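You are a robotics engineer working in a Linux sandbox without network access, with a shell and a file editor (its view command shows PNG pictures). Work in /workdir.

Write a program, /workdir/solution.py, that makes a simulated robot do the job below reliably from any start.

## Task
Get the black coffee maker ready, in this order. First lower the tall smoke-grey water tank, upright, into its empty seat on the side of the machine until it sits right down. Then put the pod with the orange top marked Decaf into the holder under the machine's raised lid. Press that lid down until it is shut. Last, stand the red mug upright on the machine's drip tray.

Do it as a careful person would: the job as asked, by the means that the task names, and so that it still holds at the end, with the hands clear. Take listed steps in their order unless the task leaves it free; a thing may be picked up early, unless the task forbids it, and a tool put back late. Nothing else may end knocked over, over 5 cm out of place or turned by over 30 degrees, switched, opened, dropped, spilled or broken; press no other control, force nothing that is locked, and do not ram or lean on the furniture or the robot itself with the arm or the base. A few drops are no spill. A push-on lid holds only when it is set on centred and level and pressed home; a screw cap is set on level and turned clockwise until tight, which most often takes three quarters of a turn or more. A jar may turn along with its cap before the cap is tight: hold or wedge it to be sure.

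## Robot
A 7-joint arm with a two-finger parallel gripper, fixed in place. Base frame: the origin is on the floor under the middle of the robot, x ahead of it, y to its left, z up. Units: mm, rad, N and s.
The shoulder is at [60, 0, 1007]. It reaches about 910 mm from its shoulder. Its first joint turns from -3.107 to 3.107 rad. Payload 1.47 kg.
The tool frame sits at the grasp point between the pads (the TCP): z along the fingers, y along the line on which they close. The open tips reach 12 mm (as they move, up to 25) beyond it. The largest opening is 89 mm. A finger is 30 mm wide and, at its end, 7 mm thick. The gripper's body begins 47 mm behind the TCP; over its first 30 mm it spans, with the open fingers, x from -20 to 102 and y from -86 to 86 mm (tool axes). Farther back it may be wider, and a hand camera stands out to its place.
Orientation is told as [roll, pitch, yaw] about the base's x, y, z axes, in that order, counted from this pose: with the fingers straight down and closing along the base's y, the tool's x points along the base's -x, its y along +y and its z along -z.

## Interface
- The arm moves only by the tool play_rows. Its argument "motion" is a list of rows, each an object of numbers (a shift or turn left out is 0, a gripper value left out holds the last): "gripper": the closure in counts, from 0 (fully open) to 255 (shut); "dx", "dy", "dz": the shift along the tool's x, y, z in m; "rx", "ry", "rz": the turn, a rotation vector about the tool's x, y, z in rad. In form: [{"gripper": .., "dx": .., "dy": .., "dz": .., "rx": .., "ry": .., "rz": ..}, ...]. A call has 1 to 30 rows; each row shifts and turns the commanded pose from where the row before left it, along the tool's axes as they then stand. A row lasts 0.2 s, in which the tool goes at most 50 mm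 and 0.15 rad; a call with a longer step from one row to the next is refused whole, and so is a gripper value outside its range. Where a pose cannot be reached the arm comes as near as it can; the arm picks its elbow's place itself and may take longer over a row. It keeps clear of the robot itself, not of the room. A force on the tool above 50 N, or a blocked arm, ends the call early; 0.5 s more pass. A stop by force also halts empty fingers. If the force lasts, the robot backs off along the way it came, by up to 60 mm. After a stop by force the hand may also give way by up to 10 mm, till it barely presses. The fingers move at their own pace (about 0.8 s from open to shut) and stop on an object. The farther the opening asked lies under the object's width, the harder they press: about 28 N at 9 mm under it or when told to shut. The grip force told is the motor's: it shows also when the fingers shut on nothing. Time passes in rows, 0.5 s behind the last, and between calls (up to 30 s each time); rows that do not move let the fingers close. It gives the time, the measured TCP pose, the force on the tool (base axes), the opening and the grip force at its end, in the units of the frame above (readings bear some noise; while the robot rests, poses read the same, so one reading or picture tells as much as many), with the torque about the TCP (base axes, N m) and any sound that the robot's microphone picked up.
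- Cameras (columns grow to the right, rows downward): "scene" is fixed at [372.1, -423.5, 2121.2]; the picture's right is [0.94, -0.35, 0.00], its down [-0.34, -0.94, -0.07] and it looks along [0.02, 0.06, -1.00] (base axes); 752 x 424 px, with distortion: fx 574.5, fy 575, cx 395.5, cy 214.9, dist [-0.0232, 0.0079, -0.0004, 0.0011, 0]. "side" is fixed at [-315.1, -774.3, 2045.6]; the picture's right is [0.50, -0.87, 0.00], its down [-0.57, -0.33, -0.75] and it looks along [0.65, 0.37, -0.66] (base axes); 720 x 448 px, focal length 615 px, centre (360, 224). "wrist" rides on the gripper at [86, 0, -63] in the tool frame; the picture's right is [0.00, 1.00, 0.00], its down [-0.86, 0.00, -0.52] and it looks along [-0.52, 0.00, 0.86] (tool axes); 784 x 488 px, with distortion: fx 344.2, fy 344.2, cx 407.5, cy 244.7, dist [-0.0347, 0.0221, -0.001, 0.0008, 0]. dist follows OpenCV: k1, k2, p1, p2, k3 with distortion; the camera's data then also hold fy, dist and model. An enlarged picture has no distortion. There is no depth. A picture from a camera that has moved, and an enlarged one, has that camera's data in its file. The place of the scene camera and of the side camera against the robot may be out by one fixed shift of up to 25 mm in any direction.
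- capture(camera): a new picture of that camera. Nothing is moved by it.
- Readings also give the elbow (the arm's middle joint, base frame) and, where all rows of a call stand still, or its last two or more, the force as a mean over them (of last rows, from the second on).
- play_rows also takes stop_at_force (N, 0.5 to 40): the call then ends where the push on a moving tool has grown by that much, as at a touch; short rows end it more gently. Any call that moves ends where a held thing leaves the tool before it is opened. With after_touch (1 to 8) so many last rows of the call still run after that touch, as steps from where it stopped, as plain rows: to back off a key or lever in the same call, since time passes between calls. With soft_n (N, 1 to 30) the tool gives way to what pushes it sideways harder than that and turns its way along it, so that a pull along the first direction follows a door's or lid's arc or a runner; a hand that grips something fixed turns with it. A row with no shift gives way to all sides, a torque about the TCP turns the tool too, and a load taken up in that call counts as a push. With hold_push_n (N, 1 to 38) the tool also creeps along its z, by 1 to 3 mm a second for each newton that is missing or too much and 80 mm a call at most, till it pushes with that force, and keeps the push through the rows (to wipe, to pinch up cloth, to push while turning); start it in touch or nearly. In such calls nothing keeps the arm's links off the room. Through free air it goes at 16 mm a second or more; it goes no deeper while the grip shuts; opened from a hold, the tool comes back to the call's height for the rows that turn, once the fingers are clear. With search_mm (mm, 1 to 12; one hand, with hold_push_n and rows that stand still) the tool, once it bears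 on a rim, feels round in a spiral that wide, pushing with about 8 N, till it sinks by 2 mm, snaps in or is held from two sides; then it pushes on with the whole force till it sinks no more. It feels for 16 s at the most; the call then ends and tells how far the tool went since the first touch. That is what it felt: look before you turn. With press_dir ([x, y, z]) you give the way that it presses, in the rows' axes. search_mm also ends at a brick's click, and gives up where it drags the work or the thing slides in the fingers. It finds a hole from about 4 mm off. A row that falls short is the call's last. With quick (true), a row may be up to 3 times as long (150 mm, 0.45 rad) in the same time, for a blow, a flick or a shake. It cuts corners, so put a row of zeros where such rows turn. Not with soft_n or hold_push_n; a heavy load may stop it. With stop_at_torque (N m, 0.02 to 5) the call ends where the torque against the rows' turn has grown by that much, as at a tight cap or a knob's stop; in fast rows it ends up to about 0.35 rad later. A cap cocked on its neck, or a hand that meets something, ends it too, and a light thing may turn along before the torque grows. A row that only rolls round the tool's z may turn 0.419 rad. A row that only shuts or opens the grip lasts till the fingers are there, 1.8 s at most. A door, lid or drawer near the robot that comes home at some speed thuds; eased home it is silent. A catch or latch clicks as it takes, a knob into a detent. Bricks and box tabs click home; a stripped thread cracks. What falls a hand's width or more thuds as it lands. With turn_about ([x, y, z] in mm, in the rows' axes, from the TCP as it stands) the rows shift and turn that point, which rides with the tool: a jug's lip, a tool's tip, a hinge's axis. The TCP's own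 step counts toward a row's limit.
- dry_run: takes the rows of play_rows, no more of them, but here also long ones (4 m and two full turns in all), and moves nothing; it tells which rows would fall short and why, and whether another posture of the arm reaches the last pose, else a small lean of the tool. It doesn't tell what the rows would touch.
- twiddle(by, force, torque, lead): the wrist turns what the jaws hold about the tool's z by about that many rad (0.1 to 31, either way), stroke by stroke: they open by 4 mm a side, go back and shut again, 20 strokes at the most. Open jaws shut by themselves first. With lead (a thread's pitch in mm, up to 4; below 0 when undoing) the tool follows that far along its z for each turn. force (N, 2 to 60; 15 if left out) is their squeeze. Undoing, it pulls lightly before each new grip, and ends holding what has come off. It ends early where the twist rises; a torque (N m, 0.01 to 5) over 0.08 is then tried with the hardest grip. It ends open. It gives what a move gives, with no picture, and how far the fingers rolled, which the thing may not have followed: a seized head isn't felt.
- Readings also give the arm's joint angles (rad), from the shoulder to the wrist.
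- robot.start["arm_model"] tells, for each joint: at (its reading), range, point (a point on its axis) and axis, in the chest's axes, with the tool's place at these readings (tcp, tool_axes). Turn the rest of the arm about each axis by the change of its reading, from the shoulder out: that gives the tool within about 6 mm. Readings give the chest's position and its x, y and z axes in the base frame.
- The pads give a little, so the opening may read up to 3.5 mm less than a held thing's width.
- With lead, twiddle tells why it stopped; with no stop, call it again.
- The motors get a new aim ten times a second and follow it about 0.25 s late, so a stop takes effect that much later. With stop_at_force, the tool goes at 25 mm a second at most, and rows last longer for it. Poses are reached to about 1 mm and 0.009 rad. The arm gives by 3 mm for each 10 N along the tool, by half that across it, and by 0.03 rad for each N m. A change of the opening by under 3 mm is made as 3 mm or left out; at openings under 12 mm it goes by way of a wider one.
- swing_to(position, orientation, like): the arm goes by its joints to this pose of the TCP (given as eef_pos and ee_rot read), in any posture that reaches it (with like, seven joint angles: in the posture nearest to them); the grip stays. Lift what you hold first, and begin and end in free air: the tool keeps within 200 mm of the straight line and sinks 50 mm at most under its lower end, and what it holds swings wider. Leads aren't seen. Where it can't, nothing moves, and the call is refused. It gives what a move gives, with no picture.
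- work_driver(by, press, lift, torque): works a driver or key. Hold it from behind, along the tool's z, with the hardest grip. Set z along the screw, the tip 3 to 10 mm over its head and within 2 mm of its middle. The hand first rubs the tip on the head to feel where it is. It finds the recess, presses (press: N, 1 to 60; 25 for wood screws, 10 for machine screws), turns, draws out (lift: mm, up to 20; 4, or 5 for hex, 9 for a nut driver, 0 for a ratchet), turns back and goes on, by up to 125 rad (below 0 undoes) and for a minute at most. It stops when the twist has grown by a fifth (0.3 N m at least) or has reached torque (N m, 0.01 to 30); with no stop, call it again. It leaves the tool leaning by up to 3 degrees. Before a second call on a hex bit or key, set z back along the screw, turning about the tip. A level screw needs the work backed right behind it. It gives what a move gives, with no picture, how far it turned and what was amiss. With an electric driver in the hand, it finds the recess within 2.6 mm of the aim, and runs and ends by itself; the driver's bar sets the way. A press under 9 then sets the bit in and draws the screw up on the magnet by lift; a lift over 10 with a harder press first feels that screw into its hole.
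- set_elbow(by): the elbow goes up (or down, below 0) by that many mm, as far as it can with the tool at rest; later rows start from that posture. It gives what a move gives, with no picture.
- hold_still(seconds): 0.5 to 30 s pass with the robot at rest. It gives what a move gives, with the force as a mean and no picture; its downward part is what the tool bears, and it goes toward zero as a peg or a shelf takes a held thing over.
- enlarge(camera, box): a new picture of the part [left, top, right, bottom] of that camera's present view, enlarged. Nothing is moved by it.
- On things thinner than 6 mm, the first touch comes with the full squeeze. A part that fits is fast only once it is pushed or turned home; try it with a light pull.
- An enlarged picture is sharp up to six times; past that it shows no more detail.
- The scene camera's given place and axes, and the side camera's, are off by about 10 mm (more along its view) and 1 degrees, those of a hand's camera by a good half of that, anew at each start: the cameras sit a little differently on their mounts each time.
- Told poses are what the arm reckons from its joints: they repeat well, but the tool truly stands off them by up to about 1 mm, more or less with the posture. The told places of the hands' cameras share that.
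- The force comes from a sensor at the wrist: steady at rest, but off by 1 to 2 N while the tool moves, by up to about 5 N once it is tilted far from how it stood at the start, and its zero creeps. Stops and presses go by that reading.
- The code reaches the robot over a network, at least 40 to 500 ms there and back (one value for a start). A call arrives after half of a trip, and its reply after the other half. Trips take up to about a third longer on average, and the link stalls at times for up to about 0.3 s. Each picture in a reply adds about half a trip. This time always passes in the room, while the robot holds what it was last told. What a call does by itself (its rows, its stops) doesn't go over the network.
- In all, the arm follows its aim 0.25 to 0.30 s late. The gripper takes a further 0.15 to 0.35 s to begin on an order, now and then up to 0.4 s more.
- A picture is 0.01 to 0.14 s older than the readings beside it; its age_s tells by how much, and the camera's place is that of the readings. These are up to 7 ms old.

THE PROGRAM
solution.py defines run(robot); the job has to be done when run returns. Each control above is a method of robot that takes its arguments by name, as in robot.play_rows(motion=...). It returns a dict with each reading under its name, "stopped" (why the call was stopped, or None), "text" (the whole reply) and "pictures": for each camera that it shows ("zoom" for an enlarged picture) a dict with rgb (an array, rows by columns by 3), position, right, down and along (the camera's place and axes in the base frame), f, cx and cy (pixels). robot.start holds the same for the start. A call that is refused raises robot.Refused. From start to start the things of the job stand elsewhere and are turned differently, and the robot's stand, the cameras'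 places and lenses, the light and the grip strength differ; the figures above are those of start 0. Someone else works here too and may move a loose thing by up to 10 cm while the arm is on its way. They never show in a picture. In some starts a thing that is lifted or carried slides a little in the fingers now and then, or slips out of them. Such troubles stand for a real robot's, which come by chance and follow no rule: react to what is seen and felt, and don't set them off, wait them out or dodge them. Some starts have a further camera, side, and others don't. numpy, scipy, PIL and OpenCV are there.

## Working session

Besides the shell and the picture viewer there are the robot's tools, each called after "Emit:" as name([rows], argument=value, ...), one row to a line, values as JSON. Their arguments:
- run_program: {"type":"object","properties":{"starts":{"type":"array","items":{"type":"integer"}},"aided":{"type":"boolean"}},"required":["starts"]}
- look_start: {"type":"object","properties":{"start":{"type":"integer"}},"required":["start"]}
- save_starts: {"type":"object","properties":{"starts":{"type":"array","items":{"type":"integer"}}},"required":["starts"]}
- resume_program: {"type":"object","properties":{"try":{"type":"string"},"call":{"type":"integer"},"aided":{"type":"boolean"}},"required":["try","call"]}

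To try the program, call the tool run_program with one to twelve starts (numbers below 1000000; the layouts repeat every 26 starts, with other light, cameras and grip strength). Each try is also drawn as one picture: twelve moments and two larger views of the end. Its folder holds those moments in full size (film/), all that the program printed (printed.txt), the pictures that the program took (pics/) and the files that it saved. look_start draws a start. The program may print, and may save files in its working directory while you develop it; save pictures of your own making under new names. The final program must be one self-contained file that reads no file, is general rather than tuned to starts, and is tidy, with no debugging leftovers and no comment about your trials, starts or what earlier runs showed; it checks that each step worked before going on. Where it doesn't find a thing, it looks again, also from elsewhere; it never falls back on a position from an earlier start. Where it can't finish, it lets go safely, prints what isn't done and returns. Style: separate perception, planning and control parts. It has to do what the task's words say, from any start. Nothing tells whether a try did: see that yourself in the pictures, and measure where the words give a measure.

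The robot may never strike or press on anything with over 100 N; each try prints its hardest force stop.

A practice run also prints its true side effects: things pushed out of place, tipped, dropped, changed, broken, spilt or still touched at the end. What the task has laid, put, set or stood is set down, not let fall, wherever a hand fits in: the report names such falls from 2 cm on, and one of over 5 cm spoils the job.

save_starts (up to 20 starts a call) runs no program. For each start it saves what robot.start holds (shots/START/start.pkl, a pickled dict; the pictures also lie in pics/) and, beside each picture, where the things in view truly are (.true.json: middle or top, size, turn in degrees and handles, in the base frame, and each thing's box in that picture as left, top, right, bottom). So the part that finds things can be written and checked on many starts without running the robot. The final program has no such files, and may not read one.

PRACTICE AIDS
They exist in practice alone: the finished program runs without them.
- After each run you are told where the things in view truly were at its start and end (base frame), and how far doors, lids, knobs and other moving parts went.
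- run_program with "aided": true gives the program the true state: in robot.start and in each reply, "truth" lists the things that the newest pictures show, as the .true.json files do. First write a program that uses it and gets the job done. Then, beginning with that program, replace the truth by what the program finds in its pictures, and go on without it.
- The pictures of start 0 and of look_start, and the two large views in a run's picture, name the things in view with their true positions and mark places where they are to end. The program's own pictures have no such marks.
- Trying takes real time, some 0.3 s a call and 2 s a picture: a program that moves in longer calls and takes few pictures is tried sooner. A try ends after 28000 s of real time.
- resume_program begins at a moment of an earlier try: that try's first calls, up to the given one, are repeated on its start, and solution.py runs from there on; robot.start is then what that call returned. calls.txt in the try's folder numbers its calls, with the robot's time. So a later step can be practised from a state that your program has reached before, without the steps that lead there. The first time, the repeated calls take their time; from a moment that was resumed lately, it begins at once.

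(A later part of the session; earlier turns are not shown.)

```bash
cd /workdir && cat src/d_plan.py
```

```text
# ======================================================================================================
# Planning
# ======================================================================================================

class Arm:
    """The arm's kinematics in the machine's frame. All methods take many postures at once."""

    LIMIT_MARGIN = 0.12
    STRAIGHTEST_ELBOW = 0.55

    def __init__(self, start, base):
        model = start["arm_model"]
        chest = shift(*start["chest position"])
        chest[:3, :3] = np.transpose(start["chest axes"])
        chest = base @ chest
        self.zero = np.array(model["at"])
        self.limits = np.array(model["range"]) + (self.LIMIT_MARGIN, -self.LIMIT_MARGIN)
        self.limits[3, 0] = self.STRAIGHTEST_ELBOW
        self.points = apply(chest, model["point"])
        self.axes = unit(np.array(model["axis"]) @ chest[:3, :3].T)
        tool = shift(*model["tcp"])
        tool[:3, :3] = Rotation.from_matrix(np.transpose(model["tool_axes"])).as_matrix()
        self.tool_at_zero = chest @ tool
        self.shoulder = self.points[0]
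        self.facing = yaw_of(base)
        self.stand = [part.moved(base) for part in ROBOT_STAND]
        self.missed = []
        self.crosses = np.array([np.cross(np.eye(3), axis) for axis in self.axes])

    def chain(self, joints):
        """The tool's pose, and a point on each joint's axis with that axis."""
        count = len(joints)
        change = (joints - self.zero)[:, :, None, None]
        turns = np.eye(3) + np.sin(change) * self.crosses + (1 - np.cos(change)) * (self.crosses @ self.crosses)
        rotation, offset = np.tile(np.eye(3), (count, 1, 1)), np.zeros((count, 3))
        points, axes = np.empty((count, 7, 3)), np.empty((count, 7, 3))
        for i in range(7):
            points[:, i], axes[:, i] = rotation @ self.points[i] + offset, rotation @ self.axes[i]
            rotation = rotation @ turns[:, i]
            offset = points[:, i] - rotation @ self.points[i]
        tool = np.tile(np.eye(4), (count, 1, 1))
        tool[:, :3, :3], tool[:, :3, 3] = rotation, offset
        return tool @ self.tool_at_zero, points, axes

    def tool(self, joints):
        return self.chain(np.atleast_2d(joints))[0]

    def step(self, joints, goals):
        """The least change of the joints that heads for the goals, and how far off these are (mm)."""
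        tool, points, axes = self.chain(joints)
        lever = 300.0
        error = np.c_[(goals[:, :3, 3] - tool[:, :3, 3]) / lever,
                      Rotation.from_matrix(goals[:, :3, :3] @ tool[:, :3, :3].transpose(0, 2, 1)).as_rotvec()]
        columns = np.concatenate([np.cross(axes, tool[:, None, :3, 3] - points) / lever, axes], 2)
        normal = columns.transpose(0, 2, 1) @ columns + 3e-4 * np.eye(6)
        change = (columns @ np.linalg.solve(normal, error[:, :, None]))[:, :, 0]
        change /= np.maximum(1, np.abs(change).max(1, keepdims=True) / 0.4)
        return change, np.linalg.norm(error, axis=1) * lever

    def solve(self, seeds, goals, rounds=40):
        """Postures for the goals, grown from the seeds, and whether each reaches its goal."""
        joints = np.array(seeds, float)
        for _ in range(rounds):
            change, error = self.step(joints, goals)
            joints = np.clip(joints + change, *self.limits.T)
        return joints, error < 1.0

    def follow(self, joints, paths):
        """The postures that the arm passes when it is led along paths, and whether it keeps to each."""
        postures, kept = [], np.ones(len(joints), bool)
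        for goals in paths.transpose(1, 0, 2, 3):
            before = joints
            for _ in range(3):
                change, error = self.step(joints, goals)
                joints = joints + change
            kept &= (error < 1.5) & (np.abs(joints - before).max(1) < 0.4)
            postures.append(joints)
        postures = np.stack(postures, 1)
        return postures, kept & (self.slack(postures).min(1) > -0.03)

    def slack(self, joints):
        return np.minimum(joints - self.limits[:, 0], self.limits[:, 1] - joints).min(-1)

    def sure(self, joints):
        """Tells for each posture whether a swing can be trusted to end in it: elbow high, wrist bent,
        and unlike those that swings have missed."""
        points = self.chain(joints)[1] - self.shoulder
        elbow, wrist = points[:, 3], points[:, 5]
        upright = np.abs(unit(np.cross(wrist, elbow))[:, 2]) < 0.5
        high = (elbow[:, 2] > 185) | upright & (elbow[:, 2] > wrist[:, 2]) & (np.hypot(*wrist[:, :2].T) > 400)
        fresh = np.all([np.abs(joints - missed).max(1) > 0.3 for missed in self.missed], axis=0)
        return high & fresh & (np.abs(joints[:, 5]) > 0.45) & (self.slack(joints) > 0.05)

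    def reaches(self, tool):
        """A quick test that rules out poses whose wrist would be too far from the shoulder."""
        x, y, z = apply(inverse(tool), self.shoulder)
        return np.hypot(np.hypot(x, y) - 76, z + 247) < 642

    def seeds(self, goal, count, rng):
        """Postures with a raised elbow to begin the search from."""
        bearing = np.radians(wrap(heading_of(apply(goal, (0, 0, -250)) - self.shoulder) - self.facing))
        seeds = rng.normal((0, 0.2, 0, 1.6, 0, 0.8, 0), (0, 0.5, 0.7, 0.3, 1.5, 0.5, 1.3), (count, 7))
        seeds[:, 0] = bearing - 0.8 * seeds[:, 2]
        return np.clip(seeds, *self.limits.T)

    def balls(self, joints):
        """The tool's pose, and the arm as balls: upper arm, elbow and forearm, wrist."""
        tool, points, axes = self.chain(joints)
        shoulder, elbow, wrist = points[:, 0], points[:, 3], points[:, 5]
        tip, along = tool[:, :3, 3], tool[:, :3, 2]
        upper = [(shoulder + (elbow - shoulder) * share, 68) for share in (0.45, 0.75)]
        fore = [(elbow + axes[:, 3] * side, 60) for side in (-45, 45)]
        fore += [(wrist - axes[:, 4] * back, radius) for back, radius in [(270, 58), (210, 52), (155, 50)]]
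        fore += [(wrist - axes[:, 4] * back + axes[:, 5] * side, 38) for back in (100, 50, 0) for side in (-28, 28)]
        flange = [((wrist + tip - along * 247) / 2, 42)]
        flange += [(tip - along * back, radius) for back, radius in [(170, 41), (200, 42), (230, 42), (257, 48)]]
        return tool, [np.stack([np.c_[at, np.full(len(at), radius)] for at, radius in part], 1)
                      for part in (upper, fore, flange)]

    def clearance(self, joints, solids):
        """The room between the arm, without its hand, and the solids or the robot itself."""
        tool, (upper, fore, flange) = self.balls(joints)
        outer = np.concatenate([fore, flange], 1)
        hand = placed(tool, np.array([(0, 0, -5, 45), (0, 45, -70, 42), (0, -45, -70, 42), (0, 0, -115, 58),
                                      (94, 0, -84, 24)], float))
        room = np.minimum(room_round(outer, solids + self.stand), room_round(upper, solids + self.stand[1:]))
        room = np.minimum(room, room_round(hand, self.stand))
        for a, b in [(hand, np.concatenate([upper, fore[:, :9]], 1)), (flange, upper)]:
            between = np.linalg.norm(a[:, :, None, :3] - b[:, None, :, :3], axis=3) - a[:, :, None, 3] - b[:, None, :, 3]
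            room = np.minimum(room, between.min((1, 2)))
        return room


def placed(poses, local):
    """Balls given in a moving frame, at each of its poses."""
    centres = local[:, :3] @ poses[:, :3, :3].transpose(0, 2, 1) + poses[:, None, :3, 3]
    return np.concatenate([centres, np.broadcast_to(local[:, 3:], centres.shape[:2] + (1,))], 2)


def room_round(clouds, solids, most=80.0):
    """For each cloud of balls, the least distance to any of the solids."""
    room = np.full(len(clouds), most)
    middles = clouds[:, :, :3].mean(1)
    sizes = (np.linalg.norm(clouds[:, :, :3] - middles[:, None], axis=2) + clouds[:, :, 3]).max(1)
    for solid in solids:
        near = solid.distance(middles) - sizes < room
        if near.any():
            room[near] = np.minimum(room[near], (solid.distance(clouds[near, :, :3]) - clouds[near, :, 3]).min(1))
    return room


def without(solids, *names):
    return [solid for solid in solids if solid.name not in names]


@dataclass
class World:
    """What is known of the workplace: the loose things' poses and the lid's angle. All may be off by the
    doubt, and anywhere on the counter there may be something not yet seen, up to that height."""
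    poses: dict = field(default_factory=dict)
    lid: float = LID_RAISED
    doubt: float = 0.0
    unseen: float = 0.0
    loose: list = field(default_factory=lambda: list(THINGS))

    def things(self, but=None):
        return [part for thing in THINGS if thing is not but and thing.name in self.poses
                for part in thing.at(self.poses[thing.name])]

    def solids(self, but=None):
        loose = self.things(but)
        if self.unseen:
            loose.append(box("unseen", COUNTER_X, (COUNTER_Y[0], 60), (COUNTER_Z, COUNTER_Z + self.unseen)))
        solids = KITCHEN + MACHINE + lid_solids(self.lid) + loose
        return [solid.grown(self.doubt) for solid in solids] if self.doubt else solids


@dataclass(frozen=True)
class Grasp:
    """A way to take a thing: the tool's pose and its way out in the thing's frame, and the openings."""
    kind: str
    tool: np.ndarray
    way_out: list
    opening: float
    width: float
    cost: float = 0.0

    def fits(self, width):
        """Tells whether the fingers, shut this far, hold what they should."""
        return max(self.width - 6, 1.2) < width < self.width + 5

    def approach(self, pose):
        """Waypoints from free air to the grip, for the thing at this pose."""
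        return [pose @ shift(*offset) @ self.tool for offset in self.way_out[::-1]] + [pose @ self.tool]


@dataclass
class Transfer:
    """A thing is taken, led through the poses of a route and let go at the last one."""
    thing: Thing
    grasp: Grasp
    route: list
    cost: float = 0.0
    final: bool = True
    joints: np.ndarray = None

    def path(self):
        return np.concatenate([interpolate(self.grasp.approach(self.route[0])),
                               interpolate(self.route) @ self.grasp.tool,
                               interpolate(self.grasp.approach(self.route[-1])[::-1])])


def shortfall(room, wanted):
    """The cost of having less room than wanted."""
    return np.maximum(0, 1 - room / wanted) ** 2 * 10


def backwards(heading, *steps):
    """Offsets against a heading, each given as how far back and how far up."""
    return [apply(turn("z", heading), (-back, 0, up)) for back, up in steps]


def raised(pose, z):
    return shift(z=z - pose[2, 3]) @ pose


def gripping(point, heading, dip, width, overlap, roll=0.0):
    """The tool's pose with the shut fingertips reaching past a point by the overlap."""
    return shift(*point) @ aim(heading, dip, roll) @ shift(z=overlap - tip_reach(width))


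def finger_drop(dip, overlap):
    """How far the lowest corner of such fingers lies under that point."""
    return overlap * np.sin(np.radians(dip)) + PAD_HALF_WIDTH * np.cos(np.radians(dip))


def tank_grasps(final):
    """Pinches of a long wall over the tank's middle. In the seat only the outer wall has room for a finger."""
    point = (-TANK_HALF[0] + TANK_WALL / 2, 0, TANK_HEIGHT - 12)
    for heading, dip in [(90, 40)] if final else itertools.product((90, -90), (40, 55, 70, 85)):
        yield Grasp("wall", gripping(point, heading, dip, TANK_WALL, 12),
                    backwards(heading, (0, 40), (30, 75), (90, 100)), 22, TANK_WALL, abs(dip - 55) / 30)


def pod_grasps(final):
    """Grips across the pod's top; for the holder, with flat fingers that stay above it."""
    width = POD_GRIP
    for heading, dip in itertools.product(range(0, 360, 15), (12, 15, 18) if final else (18, 30, 45, 65, 85)):
        height = 28 + finger_drop(dip, 11) if final else POD_HEIGHT - 2
        way_out = [(10, 12), (70, 45), (130, 65)] if dip < 40 else [(5, 30), (25, 75), (50, 130)]
        yield Grasp("top", gripping((0, 0, height), heading, dip, width, 11), backwards(heading, *way_out),
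                    68, width, abs(dip - (15 if final else 45)) / 20)


def mug_grasps(final):
    """Grips round the body or of the handle; askew on its bar, or round the brim, only to shift the mug."""
    width = 2 * MUG_RADIUS
    for heading, dip, height in itertools.product(range(-60, 61, 15), (8, 14), (55, 68)):
        yield Grasp("body", gripping((0, 0, height), heading, dip, width, 9),
                    backwards(heading, (58, 8), (95, 25), (140, 55)), FULL_OPENING, width, (heading / 60) ** 2)
    for dip in (10, 20, 30):
        yield Grasp("handle", gripping((HANDLE_REACH - 12, 0, 62), 180, dip, 2 * HANDLE_RADIUS, 12),
                    backwards(180, (35, 10), (75, 35), (120, 60)), 50, 2 * HANDLE_RADIUS, 0.5)
    if final:
        return
    for heading, dip in itertools.product((140, 150, 165, 195, 210, 220), (14, 25)):
        yield Grasp("bar", gripping((HANDLE_REACH - HANDLE_RADIUS, 0, 47), heading, dip, 2 * HANDLE_RADIUS, 10),
                    backwards(heading, (30, 10), (60, 45), (80, 80)), 40, 2 * HANDLE_RADIUS, 5 + abs(heading - 180) / 15)
    for heading, dip in itertools.product(range(0, 360, 15), (12, 25, 45, 65)):
        over_handle = dip < 40 or abs(wrap(heading - 90, 180)) < 40
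        height = (HANDLE_Z[1] + 3 if over_handle else 68) + finger_drop(dip, 12)
        way_out = [(25, 25), (70, 50), (130, 70)] if dip < 40 else [(10, 40), (40, 70), (80, 110)]
        yield Grasp("brim", gripping((0, 0, height), heading, dip, width, 12), backwards(heading, *way_out),
                    FULL_OPENING, width, 1 + 1.5 * over_handle + abs(dip - 45) / 30)


def lid_push(angle, heading, dip, reach, above=0.0):
    """The tool's pose with shut fingers on the lid, their lower edge this far out from the hinge."""
    tip = tip_reach(0)
    heights = np.arange(0, 70, 0.5)
    poses = np.tile(aim(heading, dip) @ shift(PAD_HALF_WIDTH, 0, -tip), (len(heights), 1, 1))
    poses[:, :3, 3] += apply(lid_pose(angle), grid((-10,), (-reach,), heights))
    fingers = grid((-PAD_HALF_WIDTH, -8, 0, PAD_HALF_WIDTH), (-7, 0, 7), np.linspace(tip - 45, tip, 16))
    first_clear = np.argmax(room_round(placed(poses, balls(fingers, 0)), lid_solids(angle)) > 0)
    return shift(*lid_pose(angle)[:3, 2] * above) @ poses[first_clear]


class Planner:
    """Chooses grasps, routes and postures that keep the hand, its load and the arm clear."""

    LEAST_ROOM = 3.0
    SEEDS = 14

    def __init__(self, arm, world):
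        self.arm, self.world = arm, world
        self.rng = np.random.default_rng(0)

    # Postures

    def postures_for(self, paths, solids, now):
        """For each path the cost of following it and the best posture to begin it in, or None."""
        longest = max(len(path) for path in paths)
        padded = np.array([np.r_[path, np.repeat(path[-1:], longest - len(path), 0)] for path in paths])
< truncated lines 304-382 >
... if clear(branch[-1], via):
                            joined.append(branch + [via])
                            tree.append(joined[-1])
                            break
                if len(joined) == 2:
                    return shortened(joined[0] + joined[1][-2::-1])
        return None

    def vias(self, now, goal, spread, opening, count=200):
        """Postures scattered between two others, with the hand drawn back from the counter and up."""
        shares = np.clip(self.rng.uniform(-0.2, 1.2, (count, 1)), 0, 1)
        seeds = now + shares * (goal - now) + self.rng.normal(0, spread, (count, 7))
        tools = self.arm.tool(seeds)
        tools[:, :3, 3] += self.rng.uniform((-80, -250, -40), (80, 0, 250), (count, 3))
        vias = self.arm.solve(seeds, tools, rounds=8)[0]
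        vias = vias[self.arm.sure(vias) & (self.arm.tool(vias)[:, 2, 3] < 1650)]
        vias = vias[self.room(vias, opening) > 55]
        return sorted(vias, key=lambda via: np.linalg.norm(via - now) + np.linalg.norm(via - goal))[:30]

    def hops(self, a, b):
        """Splits a swing into parts in which the tool neither strays far from a straight line nor sinks."""
        joints = np.linspace(a, b, 13)
        tips = self.arm.tool(joints)[:, :3, 3]
        strays = np.linalg.norm(tips - np.linspace(tips[0], tips[-1], len(tips)), axis=1).max()
        sinks = min(tips[0, 2], tips[-1, 2]) - tips[:, 2].min()
        if strays < 110 and sinks < 25 and np.abs(b - a).max() < 0.9:
            return [b]
        middle = joints[3 + np.argmax(self.arm.sure(joints[3:10]) * 10 - np.abs(np.arange(7) - 3))]
        return self.hops(a, middle) + self.hops(middle, b)

    def open_space(self, joints, opening, to_swing_to):
        """The nearest posture with room for a swing from which a straight move leads to this one."""
        def good(posture, room):
            return room > 50 and (not to_swing_to or self.arm.sure(posture[None])[0])

        room = self.room(joints[None], opening)[0]
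        if good(joints, room):
            return joints
        tool = self.arm.tool(joints)[0]
        heading = heading_of(tool[:, 2])
        moves = grid((0, 60, 130, 200), (20, 80, 150, 220), (0, 15, 30))
        best = (room if not to_swing_to else -np.inf, joints)
        for back, up, dip in sorted(moves, key=lambda move: np.linalg.norm(move * (1, 1, 4))):
            pitch = turn("z", heading) @ turn("y", dip) @ turn("z", -heading)
            away = shift(*tool[:3, 3] + backwards(heading, (back, up))[0]) @ pitch @ shift(*-tool[:3, 3]) @ tool
            postures, kept = self.arm.follow(joints[None], interpolate([tool, away])[None])
            rooms = self.room(postures[0], opening)
            if kept[0] and rooms.min() > min(room, 30) - 4:
                if good(postures[0, -1], rooms[-1]):
                    return postures[0, -1]
                best = max(best, (rooms[-1], postures[0, -1]), key=lambda entry: entry[0])
        return best[1]

    # Views

    def view(self, target, heading, dip, distance, now, shun=()):
        """A posture from which the hand's camera sees the target from about this side, or None."""
        solids = self.world.solids()
        blinds = [solid.grown(-self.world.doubt) for solid in without(solids, "unseen")]
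        blinds = [solid for solid in blinds if solid.distance(np.array(target, float)) > 15]
        rated = []
        for sideways, steeper, farther in grid(range(-60, 61, 15), range(-30, 21, 10), (0.85, 1, 1.2, 1.4)):
            eye = shift(*target) @ aim(heading + sideways, dip + steeper) @ shift(z=-distance * farther)
            tool = eye @ turn("y", -6) @ inverse(CAMERA_MOUNT)
            if self.arm.reaches(tool) and all(np.linalg.norm(eye[:3, 3] - place) > 100 for place in shun):
                rated.append((abs(sideways) / 10 + abs(steeper) / 8 + abs(farther - 1) * 8, eye[:3, 3], tool))
        clear = ((cost, tool) for cost, eye, tool in sorted(rated, key=lambda entry: entry[0])
                 if room_round(placed(tool[None], hand_balls(FULL_OPENING)), solids)[0] > 40
                 and not any(solid.hides(eye, [target])[0] for solid in blinds))
        while some := list(itertools.islice(clear, 16)):
            found = self.postures_for([tool[None] for _, tool in some], solids, now)
            found = [(cost + extra, joints) for (cost, _), (extra, joints) in zip(some, found)
                     if joints is not None and self.room(joints[None], FULL_OPENING)[0] > 20]
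            if found:
                return min(found, key=lambda entry: entry[0])[1]
        return None

    # The lid

    def lid_stroke(self, reach, now):
        """The posture to begin in, the tool's poses from there down to the lid's catch, and the way out."""
        angles = np.linspace(min(self.world.lid + 8, LID_WIDEST), 3, int(self.world.lid / 5) + 2)
        strokes = []
        for heading, dip in itertools.product((30, 45, 60, 75, 90, 105), (25, 35, 45)):
            arc = [lid_push(angle, heading, dip, reach) for angle in angles]
            come, go = backwards(heading, (100, 45), (0, 25)), backwards(heading, (10, 25), (90, 60))
            down, out = [shift(*offset) @ arc[0] for offset in come] + arc, [shift(*offset) @ arc[-1] for offset in go]
            strokes.append((abs(heading - 80) / 30 + abs(dip - 40) / 15, down, out))
        found = self.postures_for([interpolate(down + out) for _, down, out in strokes],
                                  without(self.world.solids(), "lid"), now)
        (_, down, out), (_, joints) = min(zip(strokes, found), key=lambda pair: pair[0][0] + pair[1][0])
        return joints, down, out

    # Transfers

    def transfer(self, thing, now):
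        """A transfer to the thing's place or, failing that, to a spot on the counter where it is easier to take."""
        options = {"tank": self.tank_options, "pod": self.pod_options, "mug": self.mug_options}[thing.name]
        direct = self.best(options(), now)
        if direct and direct.cost < 16:
            return direct
        aside = self.best(self.aside_options(thing), now)
        if not (direct or aside) and thing is not MUG and MUG.name in self.world.poses:
            return self.best(self.aside_options(MUG), now)
        return aside if aside and not (direct and direct.cost < aside.cost + 8) else direct

    def can_stand(self, thing, pose):
        """Tells whether there is room on the counter right under a pose."""
        below = stand(*pose[:2, 3], COUNTER_Z + 3, yaw_of(pose))
        others = without(self.world.solids(but=thing), "counter")
        return room_round(placed(interpolate([pose, below], 10), balls(thing.skin, 0)), others).min() > 4

    def hand_room(self, thing, grasp, pose):
        """The room for the open hand on its way to the thing at this pose."""
        path = interpolate(grasp.approach(pose), step=15)
        return room_round(placed(path, hand_balls(grasp.opening)), self.world.solids(but=thing)).min()

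    def carry_room(self, transfer):
        """The room for the closed hand and for its load between lifting off and setting down."""
        solids = self.world.solids(but=transfer.thing)
        poses = interpolate(transfer.route[1:-1])
        hand = room_round(placed(poses @ transfer.grasp.tool, hand_balls(transfer.grasp.width)), solids)
        load = room_round(placed(poses, balls(transfer.thing.skin, 0)), without(solids, "counter"))
        return min(hand.min(), load.min() + max(3, 4 - load[0]))

    def usable(self, thing, grasps, pose):
        """The grasps for which there is room at this pose, each with its cost."""
        rated = [(grasp, self.hand_room(thing, grasp, pose)) for grasp in grasps
                 if self.arm.reaches(pose @ grasp.tool)]
        rated = [(grasp, grasp.cost + shortfall(room, 15)) for grasp, room in rated if room > self.LEAST_ROOM]
        if not rated:
            return []
        paths = [(pose @ grasp.tool)[None] for grasp, _ in rated]
        postures = self.postures_for(paths, self.world.solids(but=thing), self.arm.limits.mean(1))
        return [(grasp, cost + 0.3 * extra) for (grasp, cost), (extra, joints) in zip(rated, postures)
                if joints is not None]

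    def best(self, options, now, batch=24, batches=4):
        """The cheapest of these transfers that can be done, or None."""
        tried = Counter()

        def for_variety(option):
            tried[id(option.grasp)] += 1
            return option.cost + 0.04 * tried[id(option.grasp)]

        def roomy():
            ends = set()
            for option in sorted(sorted(options, key=lambda option: option.cost), key=for_variety):
                end = id(option.grasp), option.route[-1].tobytes(), round(option.route[1][2, 3])
                if end in ends or not self.arm.reaches(option.route[-1] @ option.grasp.tool):
                    continue
                room = self.hand_room(option.thing, option.grasp, option.route[-1])
                if room > self.LEAST_ROOM and (room := min(room, self.carry_room(option))) > self.LEAST_ROOM:
                    if room > 12:
                        ends.add(end)
                    yield replace(option, cost=option.cost + shortfall(room, 15))

        candidates = roomy()
        for _ in range(batches):
            some = list(itertools.islice(candidates, batch))
            if not some:
                break
            postures = self.postures_for([option.path() for option in some], self.world.solids(but=some[0].thing), now)
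            done = [replace(option, cost=option.cost + cost, joints=joints)
                    for option, (cost, joints) in zip(some, postures) if joints is not None]
            if done:
                return min(done, key=lambda option: option.cost)
        return None

    @staticmethod
    def ways_over_counter(start, end, lifts):
        """Routes from a thing's pose to an upright one, straight or round by the front, each with its cost."""
        for lift in lifts:
            z = max(COUNTER_Z + lift, start[2, 3] + 7)
            first, last = raised(start, z), raised(end, z)
            yield [start, first, last], lift / 40
            for y in (-125, -150):
                out, back = shift(y=y - first[1, 3]) @ first, shift(y=y - last[1, 3]) @ last
                turned = shift(*(back - out)[:3, 3]) @ out
                yield [start, first, out, back, last], lift / 40 + 0.6 + (-125 - y) / 40
                yield [start, first, turned, back, last], lift / 40 + 0.8 + (-125 - y) / 40

    def tank_options(self):
        """Low over the counter into line with the seat, then up over the seat's lip and in from the front."""
        lane, over = SEAT[0, 3] - 4, SEAT_LIP_Z + 18
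        for flip in (0, 180):
            start = self.world.poses["tank"] @ turn("z", flip)
            for grasp, cost in self.usable(TANK, tank_grasps(True), start):
                lined_up = stand(lane, np.clip(start[1, 3], -100, SEAT[1, 3]), COUNTER_Z)
                for route, extra in self.ways_over_counter(start, lined_up, (17, 55, 110)):
                    z = max(over, route[-1][2, 3])
                    route += [stand(lane, y, z) for y in (-28, SEAT[1, 3]) if y > lined_up[1, 3]]
                    route += [raised(SEAT, over), SEAT]
                    yield Transfer(TANK, grasp, route, cost + extra + abs(yaw_of(start)) / 90)

    def pod_options(self):
        """To the front of the machine, up before the holder, and in under the lid."""
        start = self.world.poses["pod"]
        over = HOLDER_TOP_Z + 9
        for grasp, cost in self.usable(POD, pod_grasps(True), start):
            for heading in (60, 75, 90):
                yaw = heading - heading_of(grasp.tool[:, 2])
                front = stand(*backwards(heading, (105, over))[0], yaw)
                for route, extra in self.ways_over_counter(start, front, (25, 115)):
                    route += [front, stand(0, -4, over, yaw), stand(0, 0, HOLDER_FLOOR_Z, yaw)]
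                    extra += abs(wrap(yaw - yaw_of(start))) / 90 + (90 - heading) / 30
                    yield Transfer(POD, grasp, route, cost + extra)

    def mug_options(self):
        """Low to the front of the tray, up over its edge, and in under the head."""
        start = self.world.poses["mug"]
        over = TRAY_Z + 7
        for grasp, cost in self.usable(MUG, mug_grasps(True), start):
            for heading, y in itertools.product((45, 60, 75, 90, 105), (-4, -11)):
                yaw = heading - heading_of(grasp.tool[:, 2])
                goal = stand(0, y, TRAY_Z, yaw)
                if room_round(placed(goal[None], balls(MUG.skin, 0)), without(MACHINE, "tray"))[0] < 8:
                    continue
                for route, extra in self.ways_over_counter(start, stand(0, -135, 0, yaw), (10, 27)):
                    route += [stand(0, -125, over, yaw), raised(goal, over), goal]
                    yield Transfer(MUG, grasp, route, cost + extra + abs(wrap(yaw - yaw_of(start))) / 90 - y / 10)

    def aside_options(self, thing):
        """To a free spot at the counter's front: turned so that it is handy to take, or at least nearer."""
        grasps, spots, lifts = {
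            "tank": (tank_grasps, grid((-116,), (-85,), (0, 180)), (17, 55, 110)),
            "pod": (pod_grasps, grid((-100, 20, 90, 160, 230), (-140,), range(0, 360, 30)), (12, 115)),
            "mug": (mug_grasps, grid((0, 90, 170, 240), (-135,), range(0, 360, 15)), (6,)),
        }[thing.name]
        others = without(self.world.solids(but=thing), "counter")
        pose = self.world.poses[thing.name]
        goals = []
        for x, y, yaw in spots:
            goal = stand(x, y, COUNTER_Z, yaw)
            room = room_round(placed(goal[None], balls(thing.skin, 0)), others)[0]
            was, then = (np.linalg.norm(place[:3, 3] - self.arm.shoulder) for place in (pose, goal))
            askew = abs(wrap(yaw - np.clip(heading_of(goal[:3, 3] - self.arm.shoulder) + 15, 50, 90)))
            handy = thing is not MUG or askew < 45 or askew > 160
            if room > (5 if thing is TANK else 25) and (handy or then < was - 70):
                goals.append((goal, 3 * (not handy) + shortfall(room, 60) / 5 + max(0, then - 650) / 60))
        for flip in (0, 180) if thing is TANK else (0,):
            start = pose @ turn("z", flip)
            usable = self.usable(thing, grasps(False), start)
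            for (grasp, cost), (goal, extra) in itertools.product(usable, goals):
                across = abs(wrap(heading_of((goal @ grasp.tool)[:, 2]) - 65))
                distance, degrees = gap(start, goal)
                if across < 75 and (distance > 20 or degrees > 20) and self.arm.reaches(goal @ grasp.tool):
                    extra += cost + across / 60 + degrees / 90 + distance / 300
                    for route, detour in self.ways_over_counter(start, goal, lifts):
                        yield Transfer(thing, grasp, route + [goal], extra + detour, final=False)
```

```bash
cd /workdir && cat src/e_control.py src/f_job.py
```

```text
# ======================================================================================================
# Control
# ======================================================================================================

FINGERS_DOWN = np.diag([-1.0, 1.0, -1.0])


class Control:
    """Moves the hand in the machine's frame and keeps the newest readings."""

    ROW_KEYS = ("dx", "dy", "dz", "rx", "ry", "rz")

    def __init__(self, robot):
        self.robot = robot
        self.base = np.eye(4)
        self.reading = robot.start
        self.clicked = False

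    @property
    def tool(self):
        pose = shift(*self.reading["eef_pos"])
        pose[:3, :3] = Rotation.from_euler("xyz", self.reading["ee_rot"]).as_matrix() @ FINGERS_DOWN
        return self.base @ pose

    @property
    def joints(self):
        return np.array(self.reading["joint angles"])

    @property
    def force(self):
        return self.base[:3, :3] @ self.reading["force"]

    @property
    def width(self):
        return self.reading["gripper_width"]

    @property
    def stopped(self):
        return self.reading["stopped"]

    def rows(self, poses):
        rows = []
        for a, b in zip(poses, poses[1:]):
            step = inverse(a) @ b
            values = np.r_[step[:3, 3] / 1000, Rotation.from_matrix(step[:3, :3]).as_rotvec()]
            rows.append(dict(zip(self.ROW_KEYS, values.tolist())))
        return rows

    def play(self, poses, **options):
        """Leads the tool through poses, one a row. False if the robot stopped on the way."""
        rows = self.rows([self.tool, *poses])
        for first in range(0, len(rows), 30):
            self.reading = self.robot.play_rows(motion=rows[first:first + 30], **options)
            self.clicked |= "click" in str(self.reading.get("heard"))
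            if self.stopped:
                return False
        return True

    def line(self, goal, speed=120.0, **options):
        """A straight move that starts and ends gently."""
        distance, degrees = gap(self.tool, goal)
        count = int(np.ceil(1.3 * max(distance / (0.2 * speed), degrees / min(6.0, 0.05 * speed), 0.5)))
        pace = np.minimum(np.minimum(np.arange(1, count + 1), np.arange(count, 0, -1)), 1 + count / 6)
        fine = interpolate([self.tool, goal], max(distance, 0.01) / 400, max(degrees, 0.01) / 400)
        return self.play(fine[np.round(np.cumsum(pace) / pace.sum() * (len(fine) - 1)).astype(int)], **options)

    def settle(self, goal, leeway=0.6):
        """Takes out what is left between the tool and its goal."""
        for _ in range(2):
            distance, degrees = gap(self.tool, goal)
            if distance < leeway and degrees < leeway / 3:
                break
            self.line(goal, 60)

    def grip(self, opening):
        counts = float(np.clip(255 * (1 - opening / FULL_OPENING), 0, 255))
        self.reading = self.robot.play_rows(motion=[{"gripper": round(counts)}])
        return self.width

    def swing(self, joints, tool):
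        """Goes by the joints to a posture in which the tool has this pose. False if that is refused."""
        pose = inverse(self.base) @ tool
        try:
            self.reading = self.robot.swing_to(
                position=pose[:3, 3].tolist(), like=joints.tolist(),
                orientation=Rotation.from_matrix(pose[:3, :3] @ FINGERS_DOWN).as_euler("xyz").tolist())
        except self.robot.Refused:
            return False
        return True


# ======================================================================================================
# The job
# ======================================================================================================

class Mishap(Exception):
    """Something went otherwise than planned; the step is to be taken up again after a new look."""


class Bump(Mishap):
    """The hand or its load met something, which may have been shifted."""


class Job:
    """Takes the steps in their order, and checks each before it goes on."""

    TRIES = 7

    def __init__(self, robot):
        self.robot = robot
        self.hand = Control(robot)
        self.world = World()
        self.sight = Sight(robot, self.hand, self.world)
        self.planner = None
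        self.load = None

    def run(self):
        steps = [("the tank is not in its seat", lambda: self.bring(TANK)),
                 ("the pod is not in the holder", lambda: self.bring(POD)),
                 ("the lid is not shut", self.shut_lid),
                 ("the mug is not on the drip tray", lambda: self.bring(MUG))]
        try:
            self.survey()
            while steps:
                steps[0][1]()
                steps.pop(0)
            print("The coffee maker is ready.")
        except (Failed, Mishap, self.robot.Refused) as reason:
            print(f"Stopped: {reason}. Not done: " + "; ".join(text for text, _ in steps) + ".")
        self.stand_clear()

    # Getting about and looking

    def rebase(self, base):
        self.hand.base = base
        self.planner = Planner(Arm(self.robot.start, base), self.world)

    def draw_back(self):
        """A straight move of the empty hand out into open space."""
        joints = self.hand.joints
        away = self.planner.open_space(joints, self.hand.width, False)
        if away is not joints:
            self.hand.line(self.hand.tool @ inverse(self.planner.arm.tool(joints)[0]) @ self.planner.arm.tool(away)[0])

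    def go(self, joints, opening, path):
        """Brings the empty hand, opened this far, to the beginning of a path, in this posture or one as good."""
        hand, planner = self.hand, self.planner
        allowed = planner.strain_along(joints, path) + 1.5

        def arrives(now):
            end = planner.glide(now, path[:1], max(opening, hand.width))
            return end is not None and planner.strain_along(end, path) <= allowed

        for _ in range(7):
            if not arrives(hand.joints):
                self.draw_back()
                hand.grip(opening)
                self.travel(planner.open_space(joints, opening, True), arrives)
                allowed += 2
            if arrives(hand.joints):
                hand.grip(opening)
                if hand.line(path[0]):
                    return
        raise Mishap("The arm found no way to where it was to go")

    def travel(self, joints, good):
        """Goes through open space to a posture: led by the tool where that ends in a good one, else in swings."""
        hand, planner = self.hand, self.planner
        way = planner.way(hand.joints, joints, hand.width)
        if way is None:
            return
        way = [hand.joints] + way
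        tools = planner.trace(way)
        end = planner.glide(hand.joints, tools, hand.width)
        if end is not None and good(end):
            hand.play(tools)
            return
        for hop in [hop for a, b in zip(way, way[1:]) for hop in planner.hops(a, b)]:
            tool = planner.arm.tool(hop)[0]
            if not hand.swing(hop, tool) and planner.glide(hand.joints, [tool], hand.width) is not None:
                hand.line(tool)
            if np.abs(hand.joints - hop).max() > 0.35:
                planner.arm.missed.append(hop)
                return

    def look_at(self, target, heading, dip, distance, shun=()):
        """A picture of the target from about this side, or None if the hand can't get there."""
        joints = self.planner.view(target, heading, dip, distance, self.hand.joints, shun)
        if joints is None:
            return None
        try:
            self.go(joints, FULL_OPENING, self.planner.arm.tool(joints))
        except Mishap:
            return None
        return self.sight.wrist()

    def survey(self):
        """Finds the machine and the loose things, first from the ceiling and then closely."""
        self.rebase(self.sight.machine_roughly())
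        self.sight.update_from_above(THINGS)
        self.world.doubt, self.world.unseen = 55, TANK_HEIGHT
        self.look_round()

    def look_round(self):
        """Measures the machine from several sides, and the loose things in the same pictures."""
        world, views, base = self.world, [], None
        for heading, dip, distance in [(90, 45, 470), (120, 40, 370), (55, 50, 370), (90, 30, 420), (80, 60, 400),
                                       (100, 50, 520), (40, 40, 480)]:
            view = self.look_at((0, -20, 1120), heading, dip, distance, [view.eye for view in views])
            if view is None:
                continue
            views.append(view)
            base = self.sight.machine_closely(views)
            if base is not None:
                self.rebase(base)
                world.doubt = 5
                world.unseen = max([thing.height for thing in THINGS if thing.name not in world.poses], default=0)
                if len(views) >= 4:
                    break
        if base is None:
            raise Failed("the coffee maker could not be measured")
        world.doubt = world.unseen = 0
        for thing in world.loose:
            self.sight.update(thing, views)

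    def locate(self, thing):
        """Looks down at a thing: where it is thought to be, then along the counter, and at its home."""
        world = self.world
        self.draw_back()
        self.sight.update_from_above((thing,))
        places = [(x, -80, COUNTER_Z, 50) for x in (0, 250, -110, 420)]
        places.insert(1, (*thing.home[:3, 3], 30))
        if thing.name in world.poses:
            pose = world.poses[thing.name]
            places = [(*pose[:3, 3], dip) for dip in ((65, 45) if on_counter(pose) else (30,))] + places
        eyes = []
        for x, y, z, dip in places:
            world.unseen = 0 if thing.name in world.poses else thing.height
            target = np.array([x, y, z + thing.height * 0.9])
            heading = np.clip(heading_of(target - self.planner.arm.shoulder), 45, 110)
            view = self.look_at(target, heading, dip, 280, eyes)
            world.unseen = 0
            if view is not None:
                eyes.append(view.eye)
                if self.sight.update(thing, [view]):
                    return
        raise Failed(f"the {thing.name} is nowhere to be seen")

    # Moving things

    def bring(self, thing):
        """Brings a thing to its place, by way of a handier spot if need be."""
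        world, mishap = self.world, None
        for _ in range(self.TRIES):
            if isinstance(mishap, Bump):
                self.look_round()
            self.sight.update_from_above([other for other in world.loose if other is not TANK])
            if mishap or thing is MUG or thing.name not in world.poses:
                self.locate(thing)
            if thing.is_home(world.poses[thing.name]):
                break
            plan, mishap = self.planner.transfer(thing, self.hand.joints), None
            if plan is None:
                raise Failed(f"the {thing.name} can't be taken where it is")
            try:
                self.take(plan)
                self.carry(plan)
                self.set_down(plan)
            except Mishap as error:
                print(f"{error}; looking again.")
                mishap = error
                self.let_go()
            if not mishap and thing.is_home(world.poses[thing.name]):
                break
        else:
            raise Failed(f"the {thing.name} didn't get to its place in {self.TRIES} tries")
        world.loose.remove(thing)

    def take(self, plan):
        """Closes in on the thing, with a new look at each stop, and grips it."""
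        hand, thing, grasp = self.hand, plan.thing, plan.grasp
        self.go(plan.joints, grasp.opening, plan.path())
        stops = len(grasp.way_out)
        for stop in range(1, stops + 1):
            self.check_place(plan, 25 if stop == 1 else 10)
            goal = grasp.approach(plan.route[0])[stop]
            if not (hand.line(goal, 40, stop_at_force=6) if stop == stops else hand.line(goal, 90)):
                hand.line(grasp.approach(plan.route[0])[stop - 1], 60)
                raise Bump("The hand touched something")
            if stop >= stops - 1:
                hand.settle(goal)
        self.check_place(plan, 10)
        hand.grip(0)
        self.load = plan
        if not grasp.fits(hand.width):
            raise Mishap(f"The fingers shut to {hand.width:.0f} mm")

    def check_place(self, plan, leeway):
        """Looks at the thing again, and fits the plan to where it is if that is near enough."""
        thing, views = plan.thing, [self.sight.wrist()]
        pose = self.sight.measure(thing, plan.route[0], views)
        if pose is None:
            del self.world.poses[thing.name]
            self.sight.update(thing, views)
            raise Mishap(f"The {thing.name} is not where it was")
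        self.world.poses[thing.name] = pose
        distance, degrees = gap(plan.route[0], pose)
        if distance > leeway or degrees > leeway / 1.5:
            raise Mishap(f"The {thing.name} is {distance:.0f} mm and {degrees:.0f} degrees off")
        plan.route[:2] = pose, raised(pose, plan.route[1][2, 3])

    def check_hold(self, plan):
        """Makes sure that the thing is still held, and measures how it sits in the fingers."""
        if not plan.grasp.fits(self.hand.width):
            raise Mishap(f"The {plan.thing.name} slipped out")
        pose = self.sight.in_hand(plan.thing, self.hand.tool @ inverse(plan.grasp.tool))
        if pose is not None:
            plan.grasp = replace(plan.grasp, tool=inverse(pose) @ self.hand.tool)

    def carry(self, plan):
        """Leads the thing to over its goal. If it slides too far on the way, it is to be gripped anew."""
        hand = self.hand
        plan.grasp = first = replace(plan.grasp, tool=inverse(plan.route[0]) @ hand.tool)
        for before, pose in zip(plan.route, plan.route[1:-1]):
            if sum(gap(before, pose)) < 1:
                continue
            guard = {"stop_at_force": 10} if plan.final and pose is plan.route[-2] else {}
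            arrived = hand.line(pose @ plan.grasp.tool, 90, **guard)
            self.check_hold(plan)
            if not arrived:
                hand.line(before @ plan.grasp.tool, 40)
                raise Bump(f"The {plan.thing.name} was held up on its way")
            slid, leant = gap(first.tool, plan.grasp.tool)
            if (slid > plan.thing.most_slide or leant > 5) and self.planner.can_stand(plan.thing, pose):
                raise Mishap(f"The {plan.thing.name} has slid in the fingers")
            hand.settle(pose @ plan.grasp.tool, 2.0)
        hand.settle(plan.route[-2] @ plan.grasp.tool)

    def set_down(self, plan):
        """Lowers the thing until it is borne at the right height, lets go, draws back and looks."""
        hand, thing, goal = self.hand, plan.thing, plan.route[-1]
        for x, y in [(0, 0), (0, 0), (3, 4), (-3, 4), (3, -4), (-3, -4)]:
            aside = shift(x, y)
            hand.line(aside @ plan.route[-2] @ plan.grasp.tool, 40)
            hand.line(shift(z=-8) @ aside @ goal @ plan.grasp.tool, 20, stop_at_force=3 + 2 * bool(x))
            self.check_hold(plan)
            if (hand.tool @ inverse(plan.grasp.tool))[2, 3] - goal[2, 3] < 5:
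                break
        else:
            raise Bump(f"The {thing.name} doesn't go down")
        grasp = plan.grasp
        pose = hand.tool @ inverse(grasp.tool)
        hand.grip(grasp.opening)
        self.load = None
        for tool in grasp.approach(pose)[-2::-1]:
            hand.line(tool, 70)
        pose = self.sight.measure(thing, pose, [self.sight.wrist()])
        if pose is None:
            del self.world.poses[thing.name]
            raise Mishap(f"The {thing.name} is not where it was let go")
        self.world.poses[thing.name] = pose

    def let_go(self):
        """Sets down what is still held, wherever that is, and draws the hand back."""
        hand, plan = self.hand, self.load
        if plan is None:
            return
        pose = hand.tool @ inverse(plan.grasp.tool)
        self.world.poses.pop(plan.thing.name, None)
        if plan.grasp.fits(hand.width):
            upright = stand(*pose[:3, 3], yaw_of(pose))
            hand.line(raised(upright, max(pose[2, 3], COUNTER_Z + 8)) @ plan.grasp.tool, 40, stop_at_force=4)
            hand.line(raised(upright, COUNTER_Z - 8) @ plan.grasp.tool, 25, stop_at_force=4)
            pose = self.world.poses[plan.thing.name] = hand.tool @ inverse(plan.grasp.tool)
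        hand.grip(plan.grasp.opening)
        self.load = None
        for tool in plan.grasp.approach(pose)[-2::-1]:
            hand.line(tool, 60, stop_at_force=12)

    # The lid

    def shut_lid(self):
        """Leads the lid down with the shut fingers and presses it until its catch takes."""
        hand = self.hand
        for reach in (98, 118, 98):
            joints, down, out = self.planner.lid_stroke(reach, hand.joints)
            if joints is None:
                continue
            self.go(joints, 0, interpolate(down + out))
            hand.line(down[1], 80)
            hand.clicked = False
            hand.play(interpolate(down[1:], 6), stop_at_force=20)
            while not hand.clicked and hand.force[2] < 42 and hand.tool[2, 3] > down[-1][2, 3] - 14:
                hand.line(shift(z=-3) @ hand.tool, 15)
            for tool in out:
                hand.line(tool, 70)
            self.world.lid = self.sight.lid_angle(self.sight.wrist())
            if hand.clicked and self.world.lid < 6:
                self.world.lid = 0.0
                return
        raise Failed("the lid's catch didn't take")

    def stand_clear(self):
        try:
            if self.planner is not None:
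                self.let_go()
                self.draw_back()
        except self.robot.Refused:
            print("The hand could not be drawn back.")


def run(robot):
    Job(robot).run()
```

```bash
cd /workdir && sed -n 296,386p src/d_plan.py
```

```text
        self.rng = np.random.default_rng(0)

    # Postures

    def postures_for(self, paths, solids, now):
        """For each path the cost of following it and the best posture to begin it in, or None."""
        longest = max(len(path) for path in paths)
        padded = np.array([np.r_[path, np.repeat(path[-1:], longest - len(path), 0)] for path in paths])
        owner = np.repeat(np.arange(len(paths)), self.SEEDS)
        seeds = np.concatenate([np.r_[[now], self.arm.seeds(path[0], self.SEEDS - 1, self.rng)] for path in paths])
        begin, reached = self.arm.solve(seeds, padded[owner, 0])
        reached[reached] = self.arm.clearance(begin[reached], solids) > 8
        best = [(np.inf, None)] * len(paths)
        if reached.any():
            owner = owner[reached]
            postures, kept = self.arm.follow(begin[reached], padded[owner])
            for index, joints in zip(owner[kept], postures[kept]):
                cost = self.strain(joints[:len(paths[index])], solids) + 0.3 * np.linalg.norm(joints[0] - now)
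                cost += 1.5 * (not self.arm.sure(joints[:1])[0])
                if cost < best[index][0]:
                    best[index] = (cost, joints[0])
        return best

    def strain(self, postures, solids):
        """The cost of passing through these postures: for want of room, near joint limits, for fast joints."""
        room = self.arm.clearance(postures, solids).min()
        if room < 8:
            return np.inf
        steps = np.abs(np.diff(postures, axis=0, prepend=postures[:1]))
        return (shortfall(room, 45) + 0.3 * shortfall(self.arm.slack(postures).min(), 0.35)
                + 6 * steps.max() + 0.1 * steps.sum())

    def strain_along(self, joints, path):
        postures, kept = self.arm.follow(joints[None], path[None])
        return self.strain(postures[0], self.world.solids()) if kept[0] else np.inf

    def glide(self, now, tools, opening):
        """The posture in which the arm ends when its empty hand is led through poses, or None if that isn't clear."""
        postures, kept = self.arm.follow(now[None], interpolate([self.arm.tool(now)[0], *tools])[None])
        rooms = self.room(postures[0], opening)
        wanted = min(25, rooms[0] - 5, max(rooms[-1] - 5, self.LEAST_ROOM))
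        return postures[0, -1] if kept[0] and rooms.min() > wanted else None

    def trace(self, postures):
        """The tool's poses while the joints turn evenly from each posture to the next."""
        parts = [np.linspace(a, b, int(np.abs(b - a).max() / 0.02) + 2) for a, b in zip(postures, postures[1:])]
        tools = self.arm.tool(np.concatenate(parts))
        kept = [tools[0]]
        for tool, after in zip(tools, tools[1:]):
            distance, degrees = gap(kept[-1], after)
            if distance > 28 or degrees > 6:
                kept.append(tool)
        return kept[1:] + [tools[-1]]

    def room(self, joints, opening):
        """The room for the arm and the empty hand in each posture."""
        solids = self.world.solids()
        hand = room_round(placed(self.arm.tool(joints), hand_balls(opening)), solids)
        return np.minimum(hand, self.arm.clearance(joints, solids))

    def way(self, now, goal, opening):
        """Postures through which the empty arm can swing in straight lines, or None."""
        ends = np.array([now, goal])
        at_ends = self.room(ends, opening)

        def clear(a, b):
            joints = np.linspace(a, b, int(np.abs(b - a).max() / 0.04) + 2)
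            from_ends = np.abs(joints[:, None] - ends).max(2)
            wanted = np.minimum(35, (np.minimum(at_ends - 2, 10) + 100 * from_ends).min(1))
            return (self.room(joints, opening) > wanted).all()

        def shortened(postures):
            if len(postures) == 1:
                return []
            farthest = next(i for i in range(len(postures) - 1, 0, -1) if i == 1 or clear(postures[0], postures[i]))
            return [postures[farthest]] + shortened(postures[farthest:])

        if clear(now, goal):
            return [goal]
        ahead, behind = [[now]], [[goal]]
        for spread in (0.05, 0.15, 0.3, 0.3, 0.5, 0.5, 0.7, 0.7, 0.9, 0.9, 1.2, 1.2):
            for via in self.vias(now, goal, spread, opening):
                joined = []
                for tree in (ahead, behind):
                    nearest = min(tree, key=lambda branch: np.linalg.norm(branch[-1] - via))
                    for branch in [tree[0]] + [nearest] * (nearest is not tree[0]):
                        if clear(branch[-1], via):
                            joined.append(branch + [via])
                            tree.append(joined[-1])
                            break
                if len(joined) == 2:
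```

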